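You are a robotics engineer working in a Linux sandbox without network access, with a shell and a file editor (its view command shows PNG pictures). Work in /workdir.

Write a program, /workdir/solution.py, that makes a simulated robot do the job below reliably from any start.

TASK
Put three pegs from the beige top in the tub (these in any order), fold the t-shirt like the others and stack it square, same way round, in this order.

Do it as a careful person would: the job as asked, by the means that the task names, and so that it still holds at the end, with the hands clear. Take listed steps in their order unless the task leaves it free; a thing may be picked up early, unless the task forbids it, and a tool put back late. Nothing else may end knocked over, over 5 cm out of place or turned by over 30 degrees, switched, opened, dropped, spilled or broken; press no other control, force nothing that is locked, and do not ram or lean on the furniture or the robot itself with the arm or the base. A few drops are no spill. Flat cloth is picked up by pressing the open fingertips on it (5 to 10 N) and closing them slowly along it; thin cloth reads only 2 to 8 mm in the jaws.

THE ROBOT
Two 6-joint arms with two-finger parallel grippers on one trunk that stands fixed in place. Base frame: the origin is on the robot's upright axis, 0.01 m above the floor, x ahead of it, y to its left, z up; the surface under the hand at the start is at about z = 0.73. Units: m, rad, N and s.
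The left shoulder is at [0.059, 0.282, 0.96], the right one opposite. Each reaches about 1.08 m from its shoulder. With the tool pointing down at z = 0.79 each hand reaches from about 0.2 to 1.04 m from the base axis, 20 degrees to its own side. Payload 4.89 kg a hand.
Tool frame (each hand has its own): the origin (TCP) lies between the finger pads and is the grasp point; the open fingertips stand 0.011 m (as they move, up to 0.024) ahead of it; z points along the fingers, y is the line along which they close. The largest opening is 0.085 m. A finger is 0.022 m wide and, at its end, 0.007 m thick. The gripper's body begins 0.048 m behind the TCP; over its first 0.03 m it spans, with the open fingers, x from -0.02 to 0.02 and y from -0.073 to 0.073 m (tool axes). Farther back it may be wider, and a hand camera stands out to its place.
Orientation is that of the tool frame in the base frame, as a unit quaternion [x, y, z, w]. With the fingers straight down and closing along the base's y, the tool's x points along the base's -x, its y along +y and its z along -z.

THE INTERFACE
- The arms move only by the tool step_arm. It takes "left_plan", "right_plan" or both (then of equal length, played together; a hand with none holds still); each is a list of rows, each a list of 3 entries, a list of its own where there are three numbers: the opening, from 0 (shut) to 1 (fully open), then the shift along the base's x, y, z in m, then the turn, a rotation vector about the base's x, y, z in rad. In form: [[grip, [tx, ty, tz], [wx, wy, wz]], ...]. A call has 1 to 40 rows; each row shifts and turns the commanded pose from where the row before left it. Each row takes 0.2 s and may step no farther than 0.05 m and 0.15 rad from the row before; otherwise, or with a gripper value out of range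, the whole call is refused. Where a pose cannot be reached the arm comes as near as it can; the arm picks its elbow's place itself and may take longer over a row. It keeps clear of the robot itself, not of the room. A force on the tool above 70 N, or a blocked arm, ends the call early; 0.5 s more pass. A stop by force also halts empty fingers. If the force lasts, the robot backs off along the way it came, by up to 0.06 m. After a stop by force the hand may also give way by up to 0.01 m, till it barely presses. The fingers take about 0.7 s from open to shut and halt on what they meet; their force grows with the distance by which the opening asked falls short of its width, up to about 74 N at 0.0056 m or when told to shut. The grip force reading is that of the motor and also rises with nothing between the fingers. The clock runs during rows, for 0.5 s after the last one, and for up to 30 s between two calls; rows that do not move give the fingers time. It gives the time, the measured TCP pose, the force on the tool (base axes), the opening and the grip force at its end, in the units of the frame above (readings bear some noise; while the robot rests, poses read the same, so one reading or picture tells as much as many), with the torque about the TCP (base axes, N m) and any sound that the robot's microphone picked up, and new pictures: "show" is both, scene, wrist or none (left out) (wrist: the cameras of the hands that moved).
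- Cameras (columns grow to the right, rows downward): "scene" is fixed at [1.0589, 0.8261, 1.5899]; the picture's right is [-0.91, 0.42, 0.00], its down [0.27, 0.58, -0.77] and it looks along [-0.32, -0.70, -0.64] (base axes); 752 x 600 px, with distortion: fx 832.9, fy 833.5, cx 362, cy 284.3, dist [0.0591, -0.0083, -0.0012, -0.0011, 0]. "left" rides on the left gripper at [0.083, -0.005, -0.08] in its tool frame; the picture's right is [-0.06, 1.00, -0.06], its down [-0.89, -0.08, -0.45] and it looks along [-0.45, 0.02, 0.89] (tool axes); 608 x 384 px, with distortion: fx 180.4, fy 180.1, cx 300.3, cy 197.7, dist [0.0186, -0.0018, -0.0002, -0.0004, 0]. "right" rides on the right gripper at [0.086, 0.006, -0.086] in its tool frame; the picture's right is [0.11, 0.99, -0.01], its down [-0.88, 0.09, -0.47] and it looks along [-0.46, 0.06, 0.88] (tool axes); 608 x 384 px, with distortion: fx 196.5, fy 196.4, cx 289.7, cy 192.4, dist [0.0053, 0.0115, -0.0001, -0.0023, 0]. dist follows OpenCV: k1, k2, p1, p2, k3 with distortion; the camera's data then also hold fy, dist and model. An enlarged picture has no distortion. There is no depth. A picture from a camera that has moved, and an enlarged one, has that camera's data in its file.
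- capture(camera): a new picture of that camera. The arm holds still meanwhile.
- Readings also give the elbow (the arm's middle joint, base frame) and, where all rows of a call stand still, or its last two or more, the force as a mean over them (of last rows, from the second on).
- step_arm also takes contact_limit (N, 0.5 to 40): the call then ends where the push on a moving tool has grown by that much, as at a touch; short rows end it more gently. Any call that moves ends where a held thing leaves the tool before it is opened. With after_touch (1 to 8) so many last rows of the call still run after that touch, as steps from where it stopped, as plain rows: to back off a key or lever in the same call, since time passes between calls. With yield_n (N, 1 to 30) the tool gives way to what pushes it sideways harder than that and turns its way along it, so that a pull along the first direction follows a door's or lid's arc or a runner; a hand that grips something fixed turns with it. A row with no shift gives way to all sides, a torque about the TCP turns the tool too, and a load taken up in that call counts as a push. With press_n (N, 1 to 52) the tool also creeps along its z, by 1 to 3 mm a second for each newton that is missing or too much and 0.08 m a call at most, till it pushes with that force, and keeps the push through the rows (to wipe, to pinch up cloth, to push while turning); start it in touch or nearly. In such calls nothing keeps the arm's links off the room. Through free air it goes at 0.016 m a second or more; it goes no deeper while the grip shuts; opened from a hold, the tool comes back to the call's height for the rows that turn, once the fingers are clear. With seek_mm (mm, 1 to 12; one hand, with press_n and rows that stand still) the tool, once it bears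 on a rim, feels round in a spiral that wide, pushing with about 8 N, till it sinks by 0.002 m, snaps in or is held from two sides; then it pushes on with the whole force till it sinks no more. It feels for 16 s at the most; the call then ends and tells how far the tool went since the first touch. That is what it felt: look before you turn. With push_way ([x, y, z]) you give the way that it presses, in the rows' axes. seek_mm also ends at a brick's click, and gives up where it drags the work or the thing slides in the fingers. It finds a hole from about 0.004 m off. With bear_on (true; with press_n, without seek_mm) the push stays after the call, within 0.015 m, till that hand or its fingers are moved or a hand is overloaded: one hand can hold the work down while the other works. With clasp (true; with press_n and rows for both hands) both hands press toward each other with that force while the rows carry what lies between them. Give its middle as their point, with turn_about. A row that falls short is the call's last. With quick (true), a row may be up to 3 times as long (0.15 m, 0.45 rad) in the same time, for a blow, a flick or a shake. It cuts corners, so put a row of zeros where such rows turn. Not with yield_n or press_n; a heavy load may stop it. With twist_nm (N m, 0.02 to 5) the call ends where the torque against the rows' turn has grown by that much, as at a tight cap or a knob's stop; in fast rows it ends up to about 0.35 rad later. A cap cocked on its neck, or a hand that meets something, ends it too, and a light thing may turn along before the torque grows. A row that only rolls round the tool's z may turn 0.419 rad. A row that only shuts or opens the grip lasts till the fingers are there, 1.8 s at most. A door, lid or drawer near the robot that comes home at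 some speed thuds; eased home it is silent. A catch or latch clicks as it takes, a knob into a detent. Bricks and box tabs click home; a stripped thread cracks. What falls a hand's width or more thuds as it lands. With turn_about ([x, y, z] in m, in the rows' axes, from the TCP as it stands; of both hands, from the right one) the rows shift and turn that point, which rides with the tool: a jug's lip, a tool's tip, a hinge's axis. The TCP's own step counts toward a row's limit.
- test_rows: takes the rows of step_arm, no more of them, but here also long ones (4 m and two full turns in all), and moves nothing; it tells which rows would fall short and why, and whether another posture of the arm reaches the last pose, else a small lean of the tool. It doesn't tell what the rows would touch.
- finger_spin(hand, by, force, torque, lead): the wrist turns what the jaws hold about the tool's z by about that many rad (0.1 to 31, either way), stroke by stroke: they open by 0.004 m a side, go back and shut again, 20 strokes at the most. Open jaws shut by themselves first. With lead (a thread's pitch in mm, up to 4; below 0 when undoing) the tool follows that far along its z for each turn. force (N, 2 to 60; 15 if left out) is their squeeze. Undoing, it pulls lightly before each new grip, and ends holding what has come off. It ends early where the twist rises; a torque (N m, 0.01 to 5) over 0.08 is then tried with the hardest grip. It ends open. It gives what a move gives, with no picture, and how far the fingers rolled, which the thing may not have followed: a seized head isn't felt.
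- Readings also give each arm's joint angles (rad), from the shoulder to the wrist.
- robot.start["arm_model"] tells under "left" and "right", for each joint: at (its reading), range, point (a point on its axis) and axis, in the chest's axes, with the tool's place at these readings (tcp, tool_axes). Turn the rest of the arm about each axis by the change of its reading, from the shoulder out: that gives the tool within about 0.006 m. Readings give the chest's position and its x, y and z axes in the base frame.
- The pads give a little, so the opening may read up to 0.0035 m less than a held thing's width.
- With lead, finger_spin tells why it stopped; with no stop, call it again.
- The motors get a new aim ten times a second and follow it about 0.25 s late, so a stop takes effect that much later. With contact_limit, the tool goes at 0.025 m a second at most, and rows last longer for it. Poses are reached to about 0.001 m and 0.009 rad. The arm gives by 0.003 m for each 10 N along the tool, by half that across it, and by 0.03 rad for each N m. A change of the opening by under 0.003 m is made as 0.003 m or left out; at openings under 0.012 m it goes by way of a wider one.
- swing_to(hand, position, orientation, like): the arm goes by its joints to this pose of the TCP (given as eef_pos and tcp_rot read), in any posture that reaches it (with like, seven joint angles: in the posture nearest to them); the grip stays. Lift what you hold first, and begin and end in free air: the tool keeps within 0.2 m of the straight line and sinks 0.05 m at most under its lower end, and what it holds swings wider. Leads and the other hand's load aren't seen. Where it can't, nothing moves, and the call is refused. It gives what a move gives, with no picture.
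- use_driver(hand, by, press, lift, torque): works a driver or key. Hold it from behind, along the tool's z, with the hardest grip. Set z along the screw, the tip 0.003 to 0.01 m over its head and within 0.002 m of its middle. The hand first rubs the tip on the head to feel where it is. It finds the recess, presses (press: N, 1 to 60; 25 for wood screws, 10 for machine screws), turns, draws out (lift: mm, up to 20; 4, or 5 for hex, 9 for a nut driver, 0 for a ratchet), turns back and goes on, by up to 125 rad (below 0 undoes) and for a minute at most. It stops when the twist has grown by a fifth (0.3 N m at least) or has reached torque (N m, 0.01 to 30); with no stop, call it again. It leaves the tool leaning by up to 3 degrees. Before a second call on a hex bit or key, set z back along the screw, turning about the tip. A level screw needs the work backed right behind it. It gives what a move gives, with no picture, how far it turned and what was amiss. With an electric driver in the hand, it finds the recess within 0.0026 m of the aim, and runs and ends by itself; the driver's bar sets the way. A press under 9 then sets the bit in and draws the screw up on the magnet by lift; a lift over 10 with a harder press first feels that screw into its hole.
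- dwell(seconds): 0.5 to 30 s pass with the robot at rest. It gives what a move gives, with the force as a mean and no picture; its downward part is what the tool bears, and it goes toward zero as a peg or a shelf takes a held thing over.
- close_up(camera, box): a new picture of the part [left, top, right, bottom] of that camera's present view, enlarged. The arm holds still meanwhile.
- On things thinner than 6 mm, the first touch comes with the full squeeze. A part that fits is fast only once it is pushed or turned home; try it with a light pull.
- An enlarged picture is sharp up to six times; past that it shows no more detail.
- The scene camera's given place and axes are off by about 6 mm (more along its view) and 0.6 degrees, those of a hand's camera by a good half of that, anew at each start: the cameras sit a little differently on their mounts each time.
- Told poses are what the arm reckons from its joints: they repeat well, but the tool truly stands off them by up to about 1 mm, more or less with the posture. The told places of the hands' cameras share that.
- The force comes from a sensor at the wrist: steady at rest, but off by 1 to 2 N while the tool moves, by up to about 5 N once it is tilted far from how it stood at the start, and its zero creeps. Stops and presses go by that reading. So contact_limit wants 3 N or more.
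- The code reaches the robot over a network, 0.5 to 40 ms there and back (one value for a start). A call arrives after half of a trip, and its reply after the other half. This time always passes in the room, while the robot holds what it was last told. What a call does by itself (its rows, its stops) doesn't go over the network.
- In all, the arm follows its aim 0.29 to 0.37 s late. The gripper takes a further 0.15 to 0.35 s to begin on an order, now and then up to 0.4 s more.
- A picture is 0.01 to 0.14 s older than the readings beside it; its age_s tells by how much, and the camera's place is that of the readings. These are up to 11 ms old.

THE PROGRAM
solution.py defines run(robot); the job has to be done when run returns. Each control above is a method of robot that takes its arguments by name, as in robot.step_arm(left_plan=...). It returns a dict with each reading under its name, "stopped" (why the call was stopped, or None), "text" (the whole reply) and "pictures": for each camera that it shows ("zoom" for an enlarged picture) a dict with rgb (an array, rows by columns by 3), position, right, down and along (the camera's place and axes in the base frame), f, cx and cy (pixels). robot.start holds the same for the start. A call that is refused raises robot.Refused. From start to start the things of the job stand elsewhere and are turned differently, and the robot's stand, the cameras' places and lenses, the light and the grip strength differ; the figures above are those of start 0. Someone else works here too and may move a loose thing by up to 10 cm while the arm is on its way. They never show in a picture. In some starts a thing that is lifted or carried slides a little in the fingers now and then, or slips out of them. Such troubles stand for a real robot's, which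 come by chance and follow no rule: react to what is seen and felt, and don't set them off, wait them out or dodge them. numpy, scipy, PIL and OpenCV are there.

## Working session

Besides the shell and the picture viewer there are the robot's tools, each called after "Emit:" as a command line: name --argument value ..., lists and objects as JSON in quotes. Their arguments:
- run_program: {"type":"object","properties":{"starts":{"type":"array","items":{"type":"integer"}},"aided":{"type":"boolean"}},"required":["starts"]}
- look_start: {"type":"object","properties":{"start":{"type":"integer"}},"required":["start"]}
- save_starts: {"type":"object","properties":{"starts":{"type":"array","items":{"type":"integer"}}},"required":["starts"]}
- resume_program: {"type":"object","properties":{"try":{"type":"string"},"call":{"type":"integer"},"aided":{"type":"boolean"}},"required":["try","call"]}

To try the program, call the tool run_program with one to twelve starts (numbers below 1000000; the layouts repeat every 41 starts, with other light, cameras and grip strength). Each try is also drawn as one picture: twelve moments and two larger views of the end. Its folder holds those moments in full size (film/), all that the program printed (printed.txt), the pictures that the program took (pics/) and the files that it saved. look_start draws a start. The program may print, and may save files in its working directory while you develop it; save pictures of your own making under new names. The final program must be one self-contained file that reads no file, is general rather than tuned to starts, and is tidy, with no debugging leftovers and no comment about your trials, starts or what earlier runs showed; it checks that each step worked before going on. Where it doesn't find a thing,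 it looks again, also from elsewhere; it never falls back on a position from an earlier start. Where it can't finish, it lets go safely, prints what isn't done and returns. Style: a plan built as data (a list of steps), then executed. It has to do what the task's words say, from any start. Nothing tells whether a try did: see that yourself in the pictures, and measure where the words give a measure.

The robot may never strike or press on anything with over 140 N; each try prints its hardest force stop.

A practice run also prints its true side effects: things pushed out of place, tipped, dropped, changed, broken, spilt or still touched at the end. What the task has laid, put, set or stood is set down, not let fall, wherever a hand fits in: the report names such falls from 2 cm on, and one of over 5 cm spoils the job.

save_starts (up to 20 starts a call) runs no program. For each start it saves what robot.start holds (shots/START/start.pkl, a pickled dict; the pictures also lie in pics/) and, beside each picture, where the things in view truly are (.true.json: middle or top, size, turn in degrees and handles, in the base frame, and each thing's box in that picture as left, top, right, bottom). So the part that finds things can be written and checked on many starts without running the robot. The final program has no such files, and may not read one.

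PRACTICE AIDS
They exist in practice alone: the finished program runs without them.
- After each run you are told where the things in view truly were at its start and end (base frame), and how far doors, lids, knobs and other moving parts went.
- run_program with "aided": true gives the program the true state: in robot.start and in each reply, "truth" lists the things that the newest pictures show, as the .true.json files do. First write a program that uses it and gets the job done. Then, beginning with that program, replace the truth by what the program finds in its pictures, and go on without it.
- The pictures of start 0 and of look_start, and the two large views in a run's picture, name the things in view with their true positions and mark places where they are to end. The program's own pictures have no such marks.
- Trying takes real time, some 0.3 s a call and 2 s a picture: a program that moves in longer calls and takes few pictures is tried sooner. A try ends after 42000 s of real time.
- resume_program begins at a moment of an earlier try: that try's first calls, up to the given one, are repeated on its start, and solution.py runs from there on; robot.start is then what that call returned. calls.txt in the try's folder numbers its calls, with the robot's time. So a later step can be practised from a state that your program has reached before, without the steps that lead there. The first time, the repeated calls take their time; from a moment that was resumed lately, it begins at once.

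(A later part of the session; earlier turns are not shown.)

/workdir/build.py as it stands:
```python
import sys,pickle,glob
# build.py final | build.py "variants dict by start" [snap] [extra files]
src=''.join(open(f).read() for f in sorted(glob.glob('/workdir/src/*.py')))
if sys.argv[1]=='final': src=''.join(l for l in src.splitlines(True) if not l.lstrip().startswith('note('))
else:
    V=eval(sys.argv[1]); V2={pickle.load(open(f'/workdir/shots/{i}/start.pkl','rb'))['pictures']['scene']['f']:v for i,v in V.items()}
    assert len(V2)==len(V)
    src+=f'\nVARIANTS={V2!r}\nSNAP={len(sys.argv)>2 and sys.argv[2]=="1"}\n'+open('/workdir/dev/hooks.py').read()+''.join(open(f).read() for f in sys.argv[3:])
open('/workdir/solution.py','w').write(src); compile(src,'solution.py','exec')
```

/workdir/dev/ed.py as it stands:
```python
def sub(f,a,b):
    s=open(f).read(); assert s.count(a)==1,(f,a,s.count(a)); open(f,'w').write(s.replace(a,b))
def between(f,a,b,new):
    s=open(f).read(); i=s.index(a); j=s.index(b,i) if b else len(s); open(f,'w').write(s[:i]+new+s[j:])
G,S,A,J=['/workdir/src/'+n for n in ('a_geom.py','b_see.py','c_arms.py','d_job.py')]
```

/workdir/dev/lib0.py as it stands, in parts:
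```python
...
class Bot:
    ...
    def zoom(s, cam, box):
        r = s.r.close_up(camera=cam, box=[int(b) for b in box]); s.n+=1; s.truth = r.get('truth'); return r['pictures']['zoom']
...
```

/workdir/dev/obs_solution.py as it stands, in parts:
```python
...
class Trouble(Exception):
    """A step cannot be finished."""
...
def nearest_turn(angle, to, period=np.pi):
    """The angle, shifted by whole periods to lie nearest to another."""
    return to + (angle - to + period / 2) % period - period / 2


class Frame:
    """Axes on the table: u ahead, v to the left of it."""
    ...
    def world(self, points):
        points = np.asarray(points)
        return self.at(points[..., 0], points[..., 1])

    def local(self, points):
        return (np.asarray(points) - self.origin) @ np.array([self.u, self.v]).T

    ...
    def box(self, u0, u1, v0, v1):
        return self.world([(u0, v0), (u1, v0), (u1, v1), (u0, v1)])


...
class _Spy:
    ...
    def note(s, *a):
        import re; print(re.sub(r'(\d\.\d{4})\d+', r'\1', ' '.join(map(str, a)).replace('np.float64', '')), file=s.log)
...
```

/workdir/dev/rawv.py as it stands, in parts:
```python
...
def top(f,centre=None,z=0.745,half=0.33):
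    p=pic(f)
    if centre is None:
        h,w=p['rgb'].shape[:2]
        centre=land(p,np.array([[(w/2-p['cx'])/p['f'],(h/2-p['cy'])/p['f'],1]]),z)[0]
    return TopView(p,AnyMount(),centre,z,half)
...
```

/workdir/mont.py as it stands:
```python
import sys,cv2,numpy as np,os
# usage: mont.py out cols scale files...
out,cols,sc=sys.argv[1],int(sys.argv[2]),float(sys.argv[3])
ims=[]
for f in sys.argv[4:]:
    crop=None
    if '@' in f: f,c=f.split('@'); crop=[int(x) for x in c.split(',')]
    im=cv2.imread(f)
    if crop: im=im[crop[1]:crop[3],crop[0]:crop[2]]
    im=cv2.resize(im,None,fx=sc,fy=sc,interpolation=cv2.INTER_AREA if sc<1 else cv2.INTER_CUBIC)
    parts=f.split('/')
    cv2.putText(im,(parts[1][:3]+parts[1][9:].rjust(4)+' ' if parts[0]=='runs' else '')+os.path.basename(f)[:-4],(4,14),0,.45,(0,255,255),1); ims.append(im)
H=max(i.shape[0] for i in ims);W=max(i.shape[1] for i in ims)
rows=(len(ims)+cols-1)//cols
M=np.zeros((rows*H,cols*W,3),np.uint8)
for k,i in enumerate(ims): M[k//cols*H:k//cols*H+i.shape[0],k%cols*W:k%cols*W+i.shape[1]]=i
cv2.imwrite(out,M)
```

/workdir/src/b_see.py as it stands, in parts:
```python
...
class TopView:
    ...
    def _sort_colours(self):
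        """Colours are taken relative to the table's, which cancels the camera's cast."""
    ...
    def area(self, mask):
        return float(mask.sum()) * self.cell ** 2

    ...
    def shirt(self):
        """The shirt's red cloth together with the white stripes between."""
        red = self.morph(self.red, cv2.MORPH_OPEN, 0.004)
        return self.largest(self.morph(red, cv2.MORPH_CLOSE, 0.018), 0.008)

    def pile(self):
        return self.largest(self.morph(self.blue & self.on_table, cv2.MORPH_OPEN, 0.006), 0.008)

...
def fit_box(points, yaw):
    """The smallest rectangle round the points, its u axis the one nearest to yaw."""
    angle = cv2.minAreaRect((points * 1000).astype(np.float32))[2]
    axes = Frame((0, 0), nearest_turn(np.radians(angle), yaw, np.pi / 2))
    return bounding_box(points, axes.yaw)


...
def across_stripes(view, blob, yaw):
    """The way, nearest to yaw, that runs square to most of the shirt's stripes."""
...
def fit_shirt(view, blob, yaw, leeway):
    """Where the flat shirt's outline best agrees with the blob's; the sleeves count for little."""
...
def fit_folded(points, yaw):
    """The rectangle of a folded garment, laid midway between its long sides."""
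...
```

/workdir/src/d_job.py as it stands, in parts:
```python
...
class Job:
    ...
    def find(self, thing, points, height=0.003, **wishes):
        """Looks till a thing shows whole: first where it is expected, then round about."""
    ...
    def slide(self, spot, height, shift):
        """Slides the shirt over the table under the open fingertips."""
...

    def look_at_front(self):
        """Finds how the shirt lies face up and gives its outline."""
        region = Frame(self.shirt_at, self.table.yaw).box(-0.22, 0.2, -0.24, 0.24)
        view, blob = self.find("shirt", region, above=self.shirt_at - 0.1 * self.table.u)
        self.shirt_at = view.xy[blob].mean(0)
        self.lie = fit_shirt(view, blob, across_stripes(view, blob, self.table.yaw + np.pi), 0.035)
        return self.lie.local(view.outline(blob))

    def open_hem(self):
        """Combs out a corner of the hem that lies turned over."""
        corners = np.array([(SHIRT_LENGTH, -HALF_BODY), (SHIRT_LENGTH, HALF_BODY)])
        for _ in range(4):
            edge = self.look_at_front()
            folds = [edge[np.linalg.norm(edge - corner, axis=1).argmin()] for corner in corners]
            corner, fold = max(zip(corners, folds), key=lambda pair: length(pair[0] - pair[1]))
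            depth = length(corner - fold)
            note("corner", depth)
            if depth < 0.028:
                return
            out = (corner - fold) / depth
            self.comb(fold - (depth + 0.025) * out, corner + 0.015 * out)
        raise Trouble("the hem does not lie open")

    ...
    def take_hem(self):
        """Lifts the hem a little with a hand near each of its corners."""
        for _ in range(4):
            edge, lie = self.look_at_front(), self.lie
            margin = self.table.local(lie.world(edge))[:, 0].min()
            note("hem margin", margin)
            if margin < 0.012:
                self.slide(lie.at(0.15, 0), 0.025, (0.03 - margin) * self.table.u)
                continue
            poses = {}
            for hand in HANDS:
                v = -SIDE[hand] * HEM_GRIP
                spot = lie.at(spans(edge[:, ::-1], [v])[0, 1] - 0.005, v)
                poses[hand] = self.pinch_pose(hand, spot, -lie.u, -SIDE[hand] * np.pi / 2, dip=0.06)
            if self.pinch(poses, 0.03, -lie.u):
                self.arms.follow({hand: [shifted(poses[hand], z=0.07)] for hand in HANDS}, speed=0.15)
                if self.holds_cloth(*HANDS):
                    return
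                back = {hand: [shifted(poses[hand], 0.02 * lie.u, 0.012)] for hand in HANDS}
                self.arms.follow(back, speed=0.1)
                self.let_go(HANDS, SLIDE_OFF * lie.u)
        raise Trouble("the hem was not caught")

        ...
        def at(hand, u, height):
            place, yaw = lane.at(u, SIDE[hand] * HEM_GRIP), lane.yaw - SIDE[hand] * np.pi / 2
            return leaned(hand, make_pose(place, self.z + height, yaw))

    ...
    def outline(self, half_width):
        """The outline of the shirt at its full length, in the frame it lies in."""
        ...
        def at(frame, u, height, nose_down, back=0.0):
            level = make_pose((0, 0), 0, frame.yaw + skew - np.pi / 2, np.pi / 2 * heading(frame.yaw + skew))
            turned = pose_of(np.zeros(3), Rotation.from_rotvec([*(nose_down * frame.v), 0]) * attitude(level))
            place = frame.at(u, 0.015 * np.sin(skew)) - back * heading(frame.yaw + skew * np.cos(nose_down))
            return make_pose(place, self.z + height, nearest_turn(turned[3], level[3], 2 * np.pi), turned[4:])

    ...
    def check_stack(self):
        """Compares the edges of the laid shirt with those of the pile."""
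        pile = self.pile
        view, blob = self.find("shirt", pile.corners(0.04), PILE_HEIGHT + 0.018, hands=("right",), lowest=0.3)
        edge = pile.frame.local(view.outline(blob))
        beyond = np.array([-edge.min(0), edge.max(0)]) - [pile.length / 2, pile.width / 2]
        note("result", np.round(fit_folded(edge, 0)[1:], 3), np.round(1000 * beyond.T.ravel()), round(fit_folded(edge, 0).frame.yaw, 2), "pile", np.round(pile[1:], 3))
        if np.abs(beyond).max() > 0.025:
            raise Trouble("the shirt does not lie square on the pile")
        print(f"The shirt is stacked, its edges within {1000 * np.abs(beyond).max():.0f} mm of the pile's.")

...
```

View /workdir/pics/m0.png

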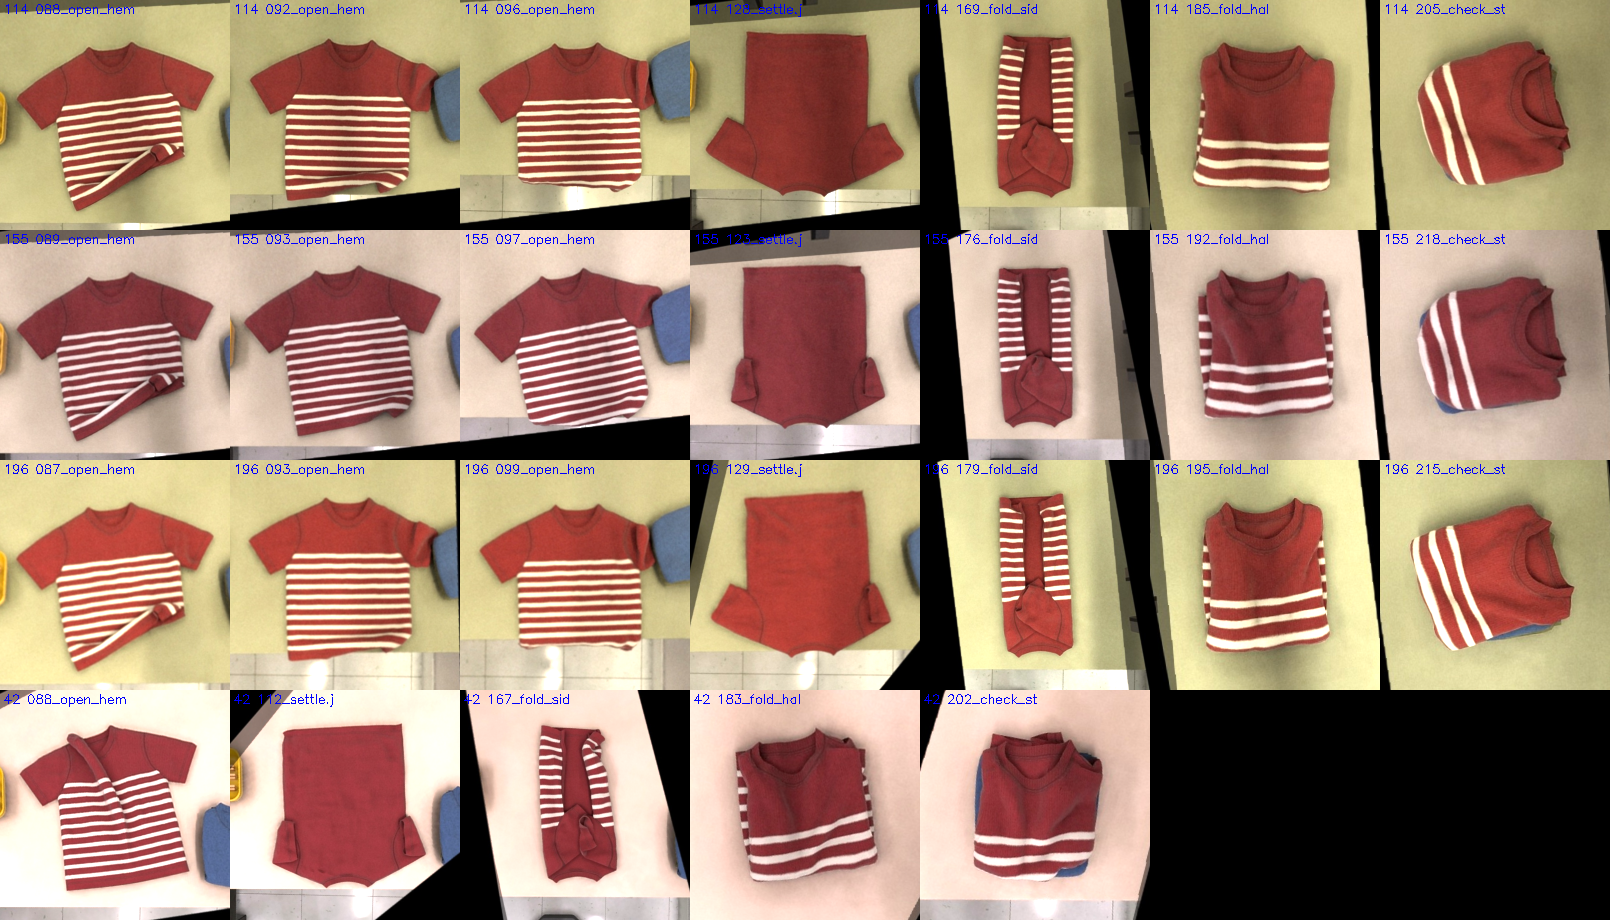

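```bash
cd /workdir && cat > dev/finq.py <<'EOF'
exec(open('/workdir/dev/rawv.py').read())
for run in sys.argv[1:]:
  for d in sorted(glob.glob(f'/workdir/runs/{run}_start*')):
    f=sorted(glob.glob(d+'/pics/*zoom.png'))[-1]
    v=top(f,z=0.797,half=0.2); v.on_table=v.seen; v._sort_colours(); b=v.shirt()
    if b is None: continue
    pts=v.outline(b)
    y=across_stripes(v,b,0); box=fit_folded(pts,fit_box(pts,y).frame.yaw); e=box.frame.local(pts)
    out=np.abs(e[:,1]).max()-box.width/2
    print(d[14:],f'L {box.length:.3f} W {box.width:.3f} out {1000*out:.0f} fill {v.area(b)/np.prod(np.ptp(e,axis=0)):.2f} stripes {np.degrees(nearest_turn(y-box.frame.yaw,0)):.0f}')
EOF
python3 dev/finq.py 114 116 119 120
```

```text
114_start106 L 0.165 W 0.138 out 6 fill 0.85 stripes -0
114_start150 L 0.168 W 0.136 out 5 fill 0.88 stripes 0
114_start152 L 0.167 W 0.138 out 5 fill 0.87 stripes 3
114_start166 L 0.166 W 0.149 out 5 fill 0.87 stripes -1
114_start209 L 0.178 W 0.152 out 4 fill 0.88 stripes 1
114_start215 L 0.175 W 0.143 out 3 fill 0.85 stripes 7
114_start218 L 0.185 W 0.152 out 5 fill 0.82 stripes -1
114_start219 L 0.186 W 0.150 out 4 fill 0.86 stripes 4
114_start220 L 0.179 W 0.145 out 2 fill 0.87 stripes 1
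114_start221 L 0.195 W 0.153 out 2 fill 0.88 stripes -1
114_start222 L 0.173 W 0.157 out 2 fill 0.89 stripes 3
114_start223 L 0.171 W 0.140 out 3 fill 0.86 stripes 1
116_start30 L 0.177 W 0.147 out 4 fill 0.89 stripes 1
116_start31 L 0.191 W 0.153 out 1 fill 0.87 stripes 3
116_start32 L 0.176 W 0.152 out 5 fill 0.87 stripes 5
116_start33 L 0.168 W 0.141 out 2 fill 0.89 stripes 3
116_start34 L 0.176 W 0.151 out 2 fill 0.84 stripes -1
116_start35 L 0.170 W 0.154 out 3 fill 0.85 stripes -2
116_start36 L 0.186 W 0.145 out 2 fill 0.86 stripes 5
116_start37 L 0.174 W 0.142 out 5 fill 0.85 stripes 5
116_start38 L 0.167 W 0.146 out 2 fill 0.88 stripes 1
116_start39 L 0.192 W 0.157 out 2 fill 0.88 stripes -3
116_start40 L 0.166 W 0.139 out 4 fill 0.87 stripes 1
119_start71 L 0.164 W 0.151 out 4 fill 0.89 stripes 1
119_start72 L 0.193 W 0.158 out 4 fill 0.86 stripes -2
119_start73 L 0.200 W 0.145 out 23 fill 0.68 stripes -31
119_start74 L 0.179 W 0.146 out 4 fill 0.85 stripes 1
119_start75 L 0.181 W 0.140 out 5 fill 0.83 stripes -2
119_start76 L 0.169 W 0.142 out 2 fill 0.89 stripes 3
119_start77 L 0.181 W 0.152 out 2 fill 0.87 stripes 2
119_start78 L 0.177 W 0.137 out 3 fill 0.88 stripes 2
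119_start79 L 0.174 W 0.135 out 3 fill 0.83 stripes -2
119_start80 L 0.168 W 0.145 out 4 fill 0.90 stripes -1
119_start81 L 0.162 W 0.135 out 3 fill 0.85 stripes 3
119_start82 L 0.166 W 0.146 out 4 fill 0.88 stripes 2
120_start114 L 0.169 W 0.157 out 4 fill 0.87 stripes 4
120_start155 L 0.170 W 0.149 out 5 fill 0.86 stripes 4
120_start196 L 0.172 W 0.146 out 4 fill 0.87 stripes 6
120_start42 L 0.187 W 0.145 out 4 fill 0.82 stripes 11
```

```bash
cd /workdir && grep -h "left the tool" runs/*/log.txt | awk '{print $2}' | sort | uniq -c; ls runs/*/log.txt | wc -l; grep -l "Stopped" runs/{09[6-9],1[01]?}_*/printed.txt | xargs grep Stopped | cut -c1-160
python3 - <<'EOF'
exec(open('dev/ed.py').read())
between(J, '    def look_at_front(self):', '    def open_hem(self):', '''    def look_at_front(self):
        """Finds how the shirt lies face up, slides it in from the table's edge and gives its outline."""
        for attempt in range(4):
            region = Frame(self.shirt_at, self.table.yaw).box(-0.22, 0.2, -0.24, 0.24)
            view, blob = self.find("shirt", region, above=self.shirt_at - 0.1 * self.table.u)
            self.shirt_at, points = view.xy[blob].mean(0), view.outline(blob)
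            self.lie = fit_shirt(view, blob, across_stripes(view, blob, self.table.yaw + np.pi), 0.035)
            margin = self.table.local(points)[:, 0].min()
            note("hem margin", margin)
            if margin > 0.012 or attempt == 3:
                return self.lie.local(points)
            self.slide(self.lie.at(0.15, 0), 0.025, (0.03 - margin) * self.table.u)

''')
sub(J, '''            margin = self.table.local(lie.world(edge))[:, 0].min()
            note("hem margin", margin)
            if margin < 0.012:
                self.slide(lie.at(0.15, 0), 0.025, (0.03 - margin) * self.table.u)
                continue
''', '')
sub(J, '''        if np.abs(beyond).max() > 0.025:
            raise Trouble("the shirt does not lie square on the pile")
''', '''        laid, filled = fit_folded(edge, 0), view.area(blob) / np.ptp(edge, axis=0).prod()
        jutting = np.abs(laid.frame.local(edge)[:, 1]).max() - laid.width / 2
        if np.abs(beyond).max() > 0.025 or jutting > 0.015 or filled < 0.76:
            raise Trouble("the shirt does not lie square on the pile")
''')
sub(J, '"""Compares the edges of the laid shirt with those of the pile."""', '"""Sees that the laid shirt is a rectangle with its edges on those of the pile."""')
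EOF
grep -h "hem margin" runs/{105,106,107,114,120}_*/log.txt | awk '{print $3}' | sort -g | tr '\n' ' '
```

```text
      1 fold_half/pinch
      1 fold_side/pinch
      1 fold_sides/turn_in
      2 fold_sides/turn_in/pinch
      1 t=133.6
      1 turn_over/take_hem/pinch
292
runs/105_start172/printed.txt:Stopped: not all three pegs are in the tub. Not done: put the three pegs in the tub; open out the shirt's hem; open out its cuffs;
runs/107_start209/printed.txt:Stopped: the shirt does not lie square on the pile. Not done: make sure that it lies square.
runs/111_start150/printed.txt:Stopped: stop. Not done: fold its sides in.
runs/112_start218/printed.txt:Stopped: stop. Not done: fold its sides in.
runs/113_start209/printed.txt:Stopped: stop. Not done: fold its sides in.
runs/116_start34/printed.txt:Stopped: the shirt cannot be seen. Not done: make sure that it lies square.
-0.0296 -0.0276 -0.0244 -0.0237 -0.0176 -0.0175 -0.0173 -0.0158 -0.0108 -0.0064 -0.0023 0.0022 0.0189 0.0218 0.0222 0.0238 0.0241 0.0247 0.0255 0.0255 0.0256 0.0257 0.0258 0.0261 0.0261 0.0262 0.0262 0.0263 0.0264 0.0264 0.0265 0.0266 0.0269 0.0269 0.0269 0.0270 0.0272 0.0274 0.0275 0.0277 0.0281 0.0281 0.0283 0.0284 0.0286 0.0286 0.0287 0.0287 0.0288 0.0288 0.0289 0.0295 0.0298 0.0299 0.0307 0.0315 0.0317 0.0363 0.0364 0.0374 0.0381 0.0495 0.0500 
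```

```bash
cd /workdir && python3 build.py final && python3 -m pyflakes solution.py 2>/dev/null; awk 'length>110' solution.py; cp solution.py old/final_121.py; rm -rf old/src_121; cp -r src old/src_121; md5sum solution.py; diff old/final_118.py solution.py
```

```text
56ca72b74f4861112bc40b4dc6761a9f  solution.py
347c347
<     def sample(self, image, points):
---
>     def sample(self, image, points, beyond=0.0):
349c349
<         return ndimage.map_coordinates(image.astype(np.float32), cells, order=1)
---
>         return ndimage.map_coordinates(image.astype(np.float32), cells, order=1, cval=beyond)
446c446,456
< def fit_shirt(view, blob, yaw):
---
> def across_stripes(view, blob, yaw):
>     """The way, nearest to yaw, that runs square to most of the shirt's stripes."""
>     by_x, by_y = np.gradient(view.light)
>     slopes = (by_x + 1j * by_y)[view.morph(blob, cv2.MORPH_ERODE, 0.02)]
>     for leeway in (np.pi, 0.5, 0.3):
>         near = slopes[np.abs(nearest_turn(np.angle(slopes), yaw) - yaw) < leeway]
>         yaw = nearest_turn(np.angle((near ** 2).sum()) / 2, yaw)
>     return yaw
> 
> 
> def fit_shirt(view, blob, yaw, leeway):
457,458c467,469
<         gaps = view.sample(distance, Frame(state, state[2]).world(marks - middle))
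<         return float(weight @ (gaps ** 2 / (gaps ** 2 + scale ** 2)))
---
>         gaps = view.sample(distance, Frame(state, state[2]).world(marks - middle), beyond=1.0)
>         overturn = max(abs(state[2] - yaw) - leeway, 0)
>         return float(weight @ (gaps ** 2 / (gaps ** 2 + scale ** 2) + 10 * overturn))
461c472
<     for turn in (-0.4, -0.2, 0.0, 0.2, 0.4):
---
>     for turn in np.linspace(-leeway, leeway, 5):
1017,1022c1028,1037
<         """Finds how the shirt lies face up and gives its outline."""
<         region = Frame(self.shirt_at, self.table.yaw).box(-0.22, 0.2, -0.24, 0.24)
<         view, blob = self.find("shirt", region, above=self.shirt_at - 0.1 * self.table.u)
<         self.shirt_at = view.xy[blob].mean(0)
<         self.lie = fit_shirt(view, blob, self.table.yaw + np.pi)
<         return self.lie.local(view.outline(blob))
---
>         """Finds how the shirt lies face up, slides it in from the table's edge and gives its outline."""
>         for attempt in range(4):
>             region = Frame(self.shirt_at, self.table.yaw).box(-0.22, 0.2, -0.24, 0.24)
>             view, blob = self.find("shirt", region, above=self.shirt_at - 0.1 * self.table.u)
>             self.shirt_at, points = view.xy[blob].mean(0), view.outline(blob)
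>             self.lie = fit_shirt(view, blob, across_stripes(view, blob, self.table.yaw + np.pi), 0.035)
>             margin = self.table.local(points)[:, 0].min()
>             if margin > 0.012 or attempt == 3:
>                 return self.lie.local(points)
>             self.slide(self.lie.at(0.15, 0), 0.025, (0.03 - margin) * self.table.u)
1051,1054d1065
<             margin = self.table.local(lie.world(edge))[:, 0].min()
<             if margin < 0.012:
<                 self.slide(lie.at(0.15, 0), 0.025, (0.03 - margin) * self.table.u)
<                 continue
1096c1107
<         self.lie = fit_shirt(view, blob, self.lie.yaw)
---
>         self.lie = fit_shirt(view, blob, self.lie.yaw, 0.4)
1348c1359
<         """Compares the edges of the laid shirt with those of the pile."""
---
>         """Sees that the laid shirt is a rectangle with its edges on those of the pile."""
1353c1364,1366
<         if np.abs(beyond).max() > 0.025:
---
>         laid, filled = fit_folded(edge, 0), view.area(blob) / np.ptp(edge, axis=0).prod()
>         jutting = np.abs(laid.frame.local(edge)[:, 1]).max() - laid.width / 2
>         if np.abs(beyond).max() > 0.025 or jutting > 0.015 or filled < 0.76:
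```

Emit:
run_program --starts '[1026,1028,1034,1047,1050,1054,1055,1057,1060,1062,1064,1065]'

```text
start 1026: the program ran to its end; ended at 388 s after 188 calls; force stops 0; side effects: none; picture: runs/121_start1026/film.png
truly, at the start (base frame, m): peg middle [0.682, 0.183, 0.748], turned -42.0 degrees; shirt tub top [0.828, 0.361, 0.747], turned -75.0 degrees; peg middle [0.771, 0.233, 0.748], turned -76.0 degrees; peg middle [0.699, 0.381, 0.748], turned -93.0 degrees; striped t-shirt middle [0.891, 0.082, 0.747], its own corners (two of the hem, then the upper outer ends) [[0.677, 0.133, 0.745], [0.783, -0.115, 0.747], [1.058, -0.053, 0.745], [0.909, 0.291, 0.745]], the middle of its top edge [1.016, 0.164, 0.745], 97% lying open; folded blue t-shirt middle [0.857, -0.198, 0.772]; folded green t-shirt middle [0.864, -0.202, 0.753]; tub middle [0.828, 0.361, 0.758], turned -75.0 degrees
truly, at the end (base frame, m): peg middle [0.854, 0.369, 0.752], turned -75.0 degrees; shirt tub top [0.828, 0.361, 0.747], turned -75.0 degrees; peg middle [0.835, 0.362, 0.752], turned -74.0 degrees; peg middle [0.809, 0.355, 0.752], turned -74.0 degrees; striped t-shirt middle [0.851, -0.201, 0.798], its own corners (two of the hem, then the upper outer ends) [[0.921, -0.155, 0.798], [0.922, -0.222, 0.794], [0.892, -0.196, 0.792], [0.871, -0.233, 0.795]], the middle of its top edge [0.934, -0.184, 0.788], 27% lying open
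The shirt is stacked, its edges within 10 mm of the pile's.

start 1028: the program ran to its end; ended at 328 s after 166 calls; force stops 0; side effects: none; picture: runs/121_start1028/film.png
truly, at the start (base frame, m): peg middle [0.805, 0.069, 0.738], turned -79.0 degrees; shirt tub top [0.87, 0.18, 0.737], turned -91.0 degrees; peg middle [0.769, 0.222, 0.738], turned -72.0 degrees; peg middle [0.749, 0.043, 0.738], turned -133.0 degrees; striped t-shirt middle [0.901, -0.111, 0.737], its own corners (two of the hem, then the upper outer ends) [[0.702, -0.01, 0.736], [0.749, -0.275, 0.737], [1.031, -0.28, 0.735], [0.961, 0.096, 0.736]], the middle of its top edge [1.056, -0.104, 0.735], 99% lying open; folded blue t-shirt middle [0.827, -0.432, 0.763]; folded green t-shirt middle [0.833, -0.438, 0.743]; tub middle [0.87, 0.18, 0.748], turned -91.0 degrees
truly, at the end (base frame, m): peg middle [0.893, 0.18, 0.742], turned -93.0 degrees; shirt tub top [0.87, 0.18, 0.737], turned -91.0 degrees; peg middle [0.875, 0.18, 0.742], turned -93.0 degrees; peg middle [0.85, 0.179, 0.742], turned -90.0 degrees; striped t-shirt middle [0.821, -0.431, 0.787], its own corners (two of the hem, then the upper outer ends) [[0.891, -0.404, 0.786], [0.888, -0.447, 0.784], [0.86, -0.405, 0.791], [0.839, -0.475, 0.786]], the middle of its top edge [0.909, -0.433, 0.775], 28% lying open
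The shirt is stacked, its edges within 14 mm of the pile's.

start 1034: the program ran to its end; ended at 417 s after 197 calls; force stops 0; side effects: none; picture: runs/121_start1034/film.png
truly, at the start (base frame, m): peg middle [0.735, 0.289, 0.755], turned -66.0 degrees; shirt tub top [0.86, 0.262, 0.754], turned -94.0 degrees; peg middle [0.773, 0.134, 0.755], turned -79.0 degrees; peg middle [0.698, 0.13, 0.755], turned -56.0 degrees; striped t-shirt middle [0.873, -0.031, 0.753], its own corners (two of the hem, then the upper outer ends) [[0.662, 0.054, 0.752], [0.84, -0.087, 0.769], [1.0, -0.218, 0.751], [0.908, 0.189, 0.753]], the middle of its top edge [1.025, 0.0, 0.751], 97% lying open; tub middle [0.86, 0.262, 0.765], turned -94.0 degrees
truly, at the end (base frame, m): peg middle [0.886, 0.259, 0.759], turned -94.0 degrees; shirt tub top [0.86, 0.262, 0.754], turned -94.0 degrees; peg middle [0.864, 0.259, 0.759], turned -94.0 degrees; peg middle [0.84, 0.262, 0.759], turned -94.0 degrees; striped t-shirt middle [0.852, -0.372, 0.805], its own corners (two of the hem, then the upper outer ends) [[0.87, -0.311, 0.801], [0.918, -0.339, 0.799], [0.848, -0.334, 0.793], [0.879, -0.401, 0.819]], the middle of its top edge [0.892, -0.304, 0.81], 25% lying open
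The shirt is stacked, its edges within 6 mm of the pile's.

start 1047: the program ran to its end; ended at 501 s after 227 calls; force stops 0; side effects: none; picture: runs/121_start1047/film.png
truly, at the start (base frame, m): peg middle [0.812, -0.012, 0.744], turned -78.0 degrees; shirt tub top [0.881, -0.084, 0.744], turned -106.0 degrees; peg middle [0.809, -0.176, 0.744], turned -121.0 degrees; peg middle [0.777, -0.147, 0.744], turned -106.0 degrees; striped t-shirt middle [0.816, -0.361, 0.742], its own corners (two of the hem, then the upper outer ends) [[0.649, -0.205, 0.742], [0.765, -0.377, 0.758], [0.867, -0.583, 0.742], [0.928, -0.17, 0.742]], the middle of its top edge [0.97, -0.387, 0.741], 97% lying open; folded blue t-shirt middle [0.747, -0.686, 0.768]; folded green t-shirt middle [0.747, -0.694, 0.749]
truly, at the end (base frame, m): peg middle [0.905, -0.088, 0.749], turned -107.0 degrees; shirt tub top [0.881, -0.084, 0.744], turned -106.0 degrees; peg middle [0.885, -0.083, 0.749], turned -106.0 degrees; peg middle [0.862, -0.075, 0.749], turned -106.0 degrees; striped t-shirt middle [0.74, -0.686, 0.796], its own corners (two of the hem, then the upper outer ends) [[0.853, -0.721, 0.796], [0.788, -0.74, 0.797], [0.721, -0.699, 0.787], [0.721, -0.7, 0.811]], the middle of its top edge [0.778, -0.75, 0.791], 25% lying open
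The shirt is stacked, its edges within 14 mm of the pile's.

start 1050: the program ran to its end; ended at 342 s after 195 calls; force stops 0; side effects: none; picture: runs/121_start1050/film.png
truly, at the start (base frame, m): peg middle [0.771, -0.028, 0.742], turned -111.0 degrees; shirt tub top [0.858, -0.068, 0.741], turned -103.0 degrees; peg middle [0.735, -0.129, 0.742], turned -120.0 degrees; peg middle [0.779, -0.164, 0.742], turned -97.0 degrees; striped t-shirt middle [0.786, -0.345, 0.74], its own corners (two of the hem, then the upper outer ends) [[0.749, -0.295, 0.752], [0.58, -0.441, 0.743], [0.835, -0.562, 0.74], [0.901, -0.15, 0.739]], the middle of its top edge [0.94, -0.368, 0.739], 97% lying open; folded blue t-shirt middle [0.72, -0.658, 0.766]; folded green t-shirt middle [0.726, -0.663, 0.746]; tub middle [0.858, -0.068, 0.753], turned -103.0 degrees
truly, at the end (base frame, m): peg middle [0.884, -0.072, 0.746], turned -101.0 degrees; shirt tub top [0.858, -0.068, 0.741], turned -103.0 degrees; peg middle [0.863, -0.067, 0.746], turned -100.0 degrees; peg middle [0.839, -0.062, 0.746], turned -101.0 degrees; striped t-shirt middle [0.722, -0.657, 0.794], its own corners (two of the hem, then the upper outer ends) [[0.822, -0.625, 0.779], [0.815, -0.688, 0.78], [0.802, -0.68, 0.786], [0.698, -0.665, 0.797]], the middle of its top edge [0.795, -0.622, 0.805], 29% lying open
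The shirt is stacked, its edges within 17 mm of the pile's.

start 1054: the program ran to its end; ended at 405 s after 204 calls; force stops 0; side effects: none; picture: runs/121_start1054/film.png
truly, at the start (base frame, m): peg middle [0.669, 0.288, 0.751], turned -49.0 degrees; shirt tub top [0.835, 0.269, 0.749], turned -77.0 degrees; peg middle [0.701, 0.318, 0.751], turned -67.0 degrees; peg middle [0.744, 0.233, 0.751], turned -101.0 degrees; striped t-shirt middle [0.854, -0.032, 0.748], its own corners (two of the hem, then the upper outer ends) [[0.766, 0.03, 0.762], [0.697, -0.194, 0.75], [0.978, -0.22, 0.748], [0.894, 0.189, 0.747]], the middle of its top edge [1.009, 0.0, 0.747], 100% lying open
truly, at the end (base frame, m): peg middle [0.861, 0.274, 0.755], turned -77.0 degrees; shirt tub top [0.835, 0.269, 0.749], turned -77.0 degrees; peg middle [0.838, 0.267, 0.755], turned -77.0 degrees; peg middle [0.815, 0.261, 0.755], turned -77.0 degrees; striped t-shirt middle [0.79, -0.382, 0.798], its own corners (two of the hem, then the upper outer ends) [[0.811, -0.303, 0.8], [0.843, -0.329, 0.794], [0.783, -0.334, 0.792], [0.836, -0.412, 0.799]], the middle of its top edge [0.841, -0.311, 0.804], 26% lying open; folded blue t-shirt middle [0.797, -0.373, 0.774]
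The shirt is stacked, its edges within 3 mm of the pile's.

start 1055: the program ran to its end; ended at 361 s after 186 calls; force stops 0; side effects: none; picture: runs/121_start1055/film.png
truly, at the start (base frame, m): peg middle [0.761, -0.061, 0.741], turned -97.0 degrees; shirt tub top [0.871, 0.052, 0.74], turned -99.0 degrees; peg middle [0.714, 0.001, 0.741], turned -101.0 degrees; peg middle [0.775, 0.129, 0.741], turned -40.0 degrees; striped t-shirt middle [0.834, -0.242, 0.74], its own corners (two of the hem, then the upper outer ends) [[0.701, -0.213, 0.759], [0.65, -0.372, 0.741], [0.92, -0.449, 0.739], [0.92, -0.031, 0.74]], the middle of its top edge [0.994, -0.24, 0.738], 100% lying open; tub middle [0.871, 0.052, 0.751], turned -99.0 degrees; folded blue t-shirt middle [0.783, -0.582, 0.766]
truly, at the end (base frame, m): peg middle [0.894, 0.048, 0.745], turned -99.0 degrees; shirt tub top [0.871, 0.052, 0.74], turned -99.0 degrees; peg middle [0.873, 0.05, 0.745], turned -99.0 degrees; peg middle [0.851, 0.053, 0.745], turned -99.0 degrees; striped t-shirt middle [0.776, -0.588, 0.793], its own corners (two of the hem, then the upper outer ends) [[0.797, -0.518, 0.788], [0.859, -0.554, 0.777], [0.764, -0.553, 0.797], [0.816, -0.608, 0.799]], the middle of its top edge [0.835, -0.527, 0.778], 25% lying open
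The shirt is stacked, its edges within 6 mm of the pile's.

start 1057: the program ran to its end; ended at 425 s after 212 calls; force stops 0; side effects: none; picture: runs/121_start1057/film.png
truly, at the start (base frame, m): peg middle [0.774, 0.022, 0.747], turned -84.0 degrees; shirt tub top [0.872, 0.072, 0.746], turned -97.0 degrees; peg middle [0.762, 0.131, 0.747], turned -63.0 degrees; peg middle [0.727, 0.019, 0.747], turned -89.0 degrees; striped t-shirt middle [0.855, -0.224, 0.746], its own corners (two of the hem, then the upper outer ends) [[0.662, -0.12, 0.749], [0.755, -0.303, 0.766], [0.943, -0.428, 0.743], [0.925, -0.011, 0.745]], the middle of its top edge [1.008, -0.216, 0.743], 93% lying open; folded blue t-shirt middle [0.806, -0.535, 0.771]; folded green t-shirt middle [0.802, -0.542, 0.751]
truly, at the end (base frame, m): peg middle [0.898, 0.066, 0.751], turned -98.0 degrees; shirt tub top [0.872, 0.072, 0.746], turned -97.0 degrees; peg middle [0.877, 0.07, 0.751], turned -98.0 degrees; peg middle [0.853, 0.075, 0.751], turned -98.0 degrees; striped t-shirt middle [0.809, -0.535, 0.798], its own corners (two of the hem, then the upper outer ends) [[0.873, -0.614, 0.791], [0.803, -0.614, 0.793], [0.832, -0.549, 0.793], [0.778, -0.547, 0.801]], the middle of its top edge [0.825, -0.61, 0.802], 24% lying open
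The shirt is stacked, its edges within 8 mm of the pile's.

start 1060: the program ran to its end; ended at 384 s after 194 calls; force stops 0; side effects: none; picture: runs/121_start1060/film.png
truly, at the start (base frame, m): peg middle [0.766, -0.055, 0.741], turned -91.0 degrees; shirt tub top [0.873, -0.017, 0.74], turned -110.0 degrees; peg middle [0.702, -0.091, 0.741], turned -124.0 degrees; peg middle [0.78, 0.047, 0.741], turned -84.0 degrees; striped t-shirt middle [0.803, -0.309, 0.739], its own corners (two of the hem, then the upper outer ends) [[0.634, -0.159, 0.738], [0.712, -0.339, 0.742], [0.866, -0.527, 0.738], [0.91, -0.112, 0.74]], the middle of its top edge [0.961, -0.327, 0.738], 100% lying open; folded blue t-shirt middle [0.737, -0.656, 0.765]; folded green t-shirt middle [0.739, -0.664, 0.746]; tub middle [0.873, -0.017, 0.751], turned -110.0 degrees
truly, at the end (base frame, m): peg middle [0.899, -0.02, 0.745], turned -110.0 degrees; shirt tub top [0.873, -0.017, 0.74], turned -110.0 degrees; peg middle [0.882, -0.015, 0.745], turned -110.0 degrees; peg middle [0.859, -0.004, 0.745], turned -111.0 degrees; striped t-shirt middle [0.73, -0.65, 0.79], its own corners (two of the hem, then the upper outer ends) [[0.838, -0.673, 0.786], [0.772, -0.699, 0.788], [0.745, -0.653, 0.78], [0.705, -0.676, 0.791]], the middle of its top edge [0.794, -0.704, 0.778], 26% lying open
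The shirt is stacked, its edges within 9 mm of the pile's.

start 1062: the program ran to its end; ended at 376 s after 182 calls; force stops 0; side effects: none; picture: runs/121_start1062/film.png
truly, at the start (base frame, m): peg middle [0.697, 0.143, 0.744], turned -35.0 degrees; shirt tub top [0.879, 0.18, 0.743], turned -68.0 degrees; peg middle [0.752, 0.179, 0.744], turned -78.0 degrees; peg middle [0.767, 0.044, 0.744], turned -107.0 degrees; striped t-shirt middle [0.87, -0.125, 0.743], its own corners (two of the hem, then the upper outer ends) [[0.796, -0.116, 0.765], [0.698, -0.272, 0.745], [0.975, -0.321, 0.741], [0.93, 0.095, 0.742]], the middle of its top edge [1.025, -0.105, 0.741], 96% lying open; folded blue t-shirt middle [0.777, -0.443, 0.768]; folded green t-shirt middle [0.784, -0.446, 0.748]
truly, at the end (base frame, m): peg middle [0.902, 0.19, 0.748], turned -68.0 degrees; shirt tub top [0.879, 0.18, 0.743], turned -68.0 degrees; peg middle [0.883, 0.18, 0.748], turned -68.0 degrees; peg middle [0.859, 0.173, 0.748], turned -68.0 degrees; striped t-shirt middle [0.77, -0.448, 0.796], its own corners (two of the hem, then the upper outer ends) [[0.841, -0.395, 0.796], [0.847, -0.446, 0.792], [0.786, -0.452, 0.782], [0.793, -0.472, 0.802]], the middle of its top edge [0.849, -0.421, 0.801], 25% lying open; folded blue t-shirt middle [0.776, -0.443, 0.767]; folded green t-shirt middle [0.784, -0.446, 0.748]
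The shirt is stacked, its edges within 2 mm of the pile's.

start 1064: the program ran to its end; ended at 347 s after 194 calls; force stops 0; side effects: none; picture: runs/121_start1064/film.png
truly, at the start (base frame, m): peg middle [0.745, -0.013, 0.75], turned -121.0 degrees; shirt tub top [0.893, -0.061, 0.75], turned -112.0 degrees; peg middle [0.778, -0.162, 0.75], turned -114.0 degrees; peg middle [0.794, -0.005, 0.75], turned -92.0 degrees; striped t-shirt middle [0.794, -0.346, 0.749], its own corners (two of the hem, then the upper outer ends) [[0.631, -0.188, 0.748], [0.716, -0.362, 0.759], [0.846, -0.567, 0.748], [0.91, -0.155, 0.749]], the middle of its top edge [0.95, -0.372, 0.747], 99% lying open; tub middle [0.893, -0.061, 0.761], turned -112.0 degrees; folded blue t-shirt middle [0.739, -0.709, 0.775]; folded green t-shirt middle [0.743, -0.716, 0.755]
truly, at the end (base frame, m): peg middle [0.915, -0.069, 0.754], turned -112.0 degrees; shirt tub top [0.893, -0.061, 0.75], turned -112.0 degrees; peg middle [0.895, -0.062, 0.754], turned -111.0 degrees; peg middle [0.872, -0.053, 0.754], turned -112.0 degrees; striped t-shirt middle [0.731, -0.703, 0.801], its own corners (two of the hem, then the upper outer ends) [[0.837, -0.683, 0.8], [0.791, -0.73, 0.799], [0.749, -0.732, 0.793], [0.732, -0.744, 0.802]], the middle of its top edge [0.814, -0.718, 0.808], 26% lying open
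The shirt is stacked, its edges within 13 mm of the pile's.

start 1065: the program ran to its end; ended at 380 s after 195 calls; force stops 0; side effects: none; picture: runs/121_start1065/film.png
truly, at the start (base frame, m): peg middle [0.724, 0.136, 0.741], turned -97.0 degrees; shirt tub top [0.874, 0.165, 0.74], turned -81.0 degrees; peg middle [0.772, 0.195, 0.741], turned -72.0 degrees; peg middle [0.778, 0.091, 0.741], turned -119.0 degrees; striped t-shirt middle [0.866, -0.133, 0.739], its own corners (two of the hem, then the upper outer ends) [[0.667, -0.027, 0.738], [0.782, -0.135, 0.751], [0.974, -0.335, 0.739], [0.925, 0.08, 0.738]], the middle of its top edge [1.023, -0.119, 0.738], 97% lying open; folded blue t-shirt middle [0.768, -0.435, 0.765]; folded green t-shirt middle [0.775, -0.44, 0.746]
truly, at the end (base frame, m): peg middle [0.899, 0.167, 0.745], turned -81.0 degrees; shirt tub top [0.874, 0.165, 0.74], turned -81.0 degrees; peg middle [0.878, 0.165, 0.745], turned -81.0 degrees; peg middle [0.854, 0.161, 0.745], turned -81.0 degrees; striped t-shirt middle [0.758, -0.437, 0.792], its own corners (two of the hem, then the upper outer ends) [[0.826, -0.416, 0.798], [0.836, -0.442, 0.786], [0.774, -0.436, 0.791], [0.759, -0.471, 0.796]], the middle of its top edge [0.837, -0.43, 0.79], 24% lying open; folded blue t-shirt middle [0.768, -0.435, 0.765]; folded green t-shirt middle [0.775, -0.44, 0.746]
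The shirt is stacked, its edges within 4 mm of the pile's.
```

```bash
cd /workdir && rm -f pics/m0.png && python3 mont.py pics/m0.png 4 0.7 $(for d in runs/121_*; do ls $d/pics/*zoom*.png | tail -1; done); python3 dev/finq.py 121
```

```text
121_start1026 L 0.193 W 0.159 out 7 fill 0.84 stripes 5
121_start1028 L 0.182 W 0.150 out 2 fill 0.85 stripes 2
121_start1034 L 0.178 W 0.152 out 9 fill 0.81 stripes 9
121_start1047 L 0.175 W 0.139 out 2 fill 0.85 stripes -10
121_start1050 L 0.178 W 0.166 out 5 fill 0.82 stripes 20
121_start1054 L 0.174 W 0.148 out 2 fill 0.89 stripes 5
121_start1055 L 0.178 W 0.141 out 2 fill 0.86 stripes 3
121_start1057 L 0.171 W 0.143 out 5 fill 0.85 stripes 4
121_start1060 L 0.181 W 0.143 out 6 fill 0.82 stripes 1
121_start1062 L 0.166 W 0.145 out 4 fill 0.87 stripes -1
121_start1064 L 0.189 W 0.155 out 2 fill 0.86 stripes 2
121_start1065 L 0.166 W 0.134 out 6 fill 0.87 stripes 7
```

View /workdir/pics/m0.png

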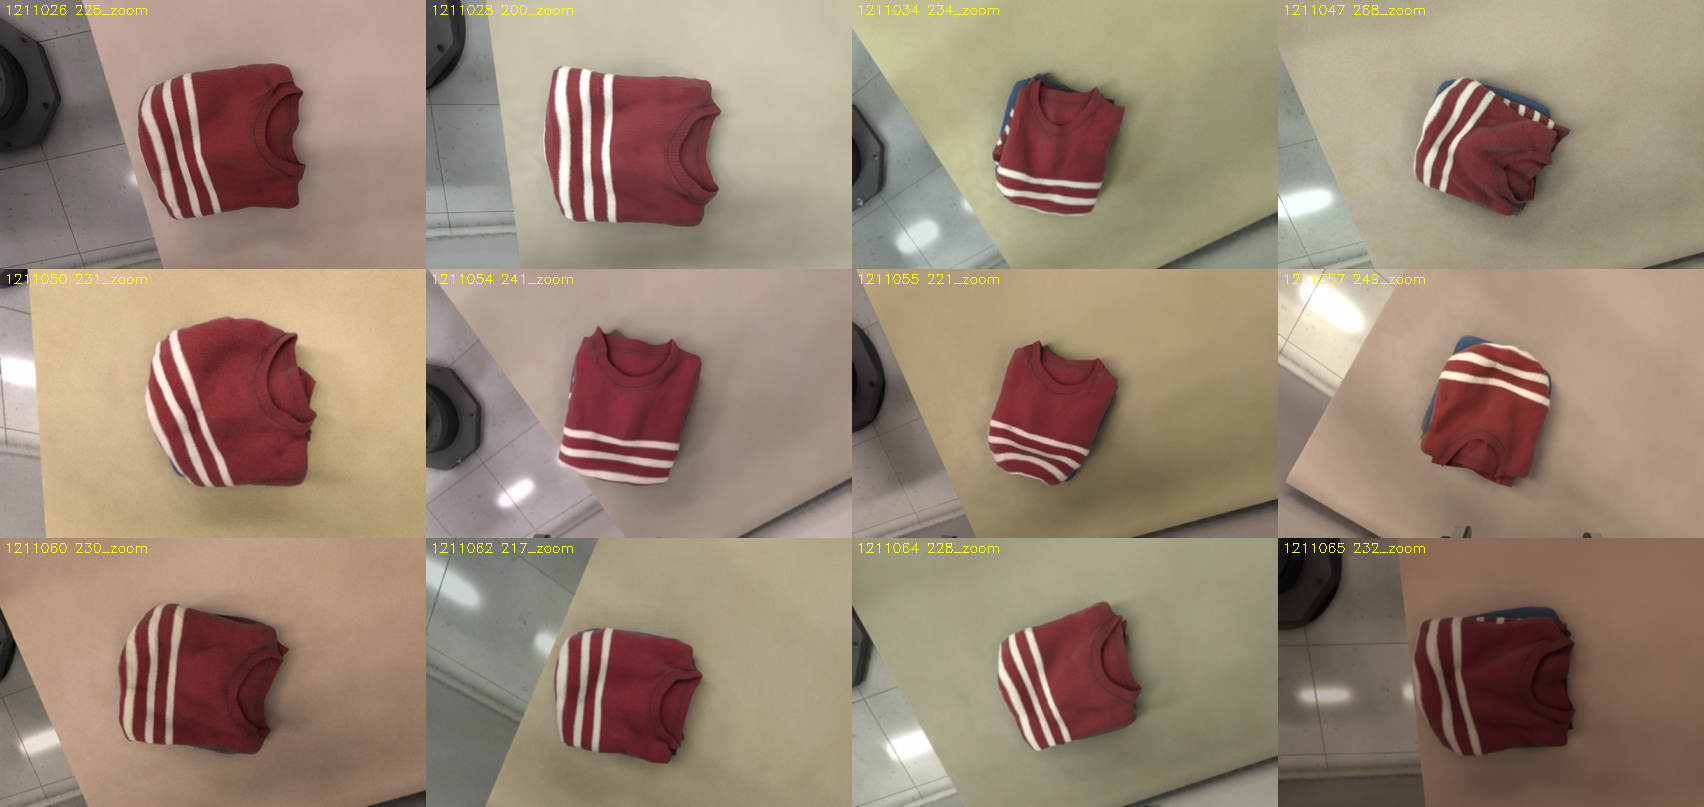

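```bash
cd /workdir && rm -f pics/m0.png && python3 mont.py pics/m0.png 5 0.6 $(ls runs/121_start1047/pics/*zoom.png | tail -15) $(ls runs/121_start1050/pics/*zoom.png | tail -10)
```

```text
(no output)
```

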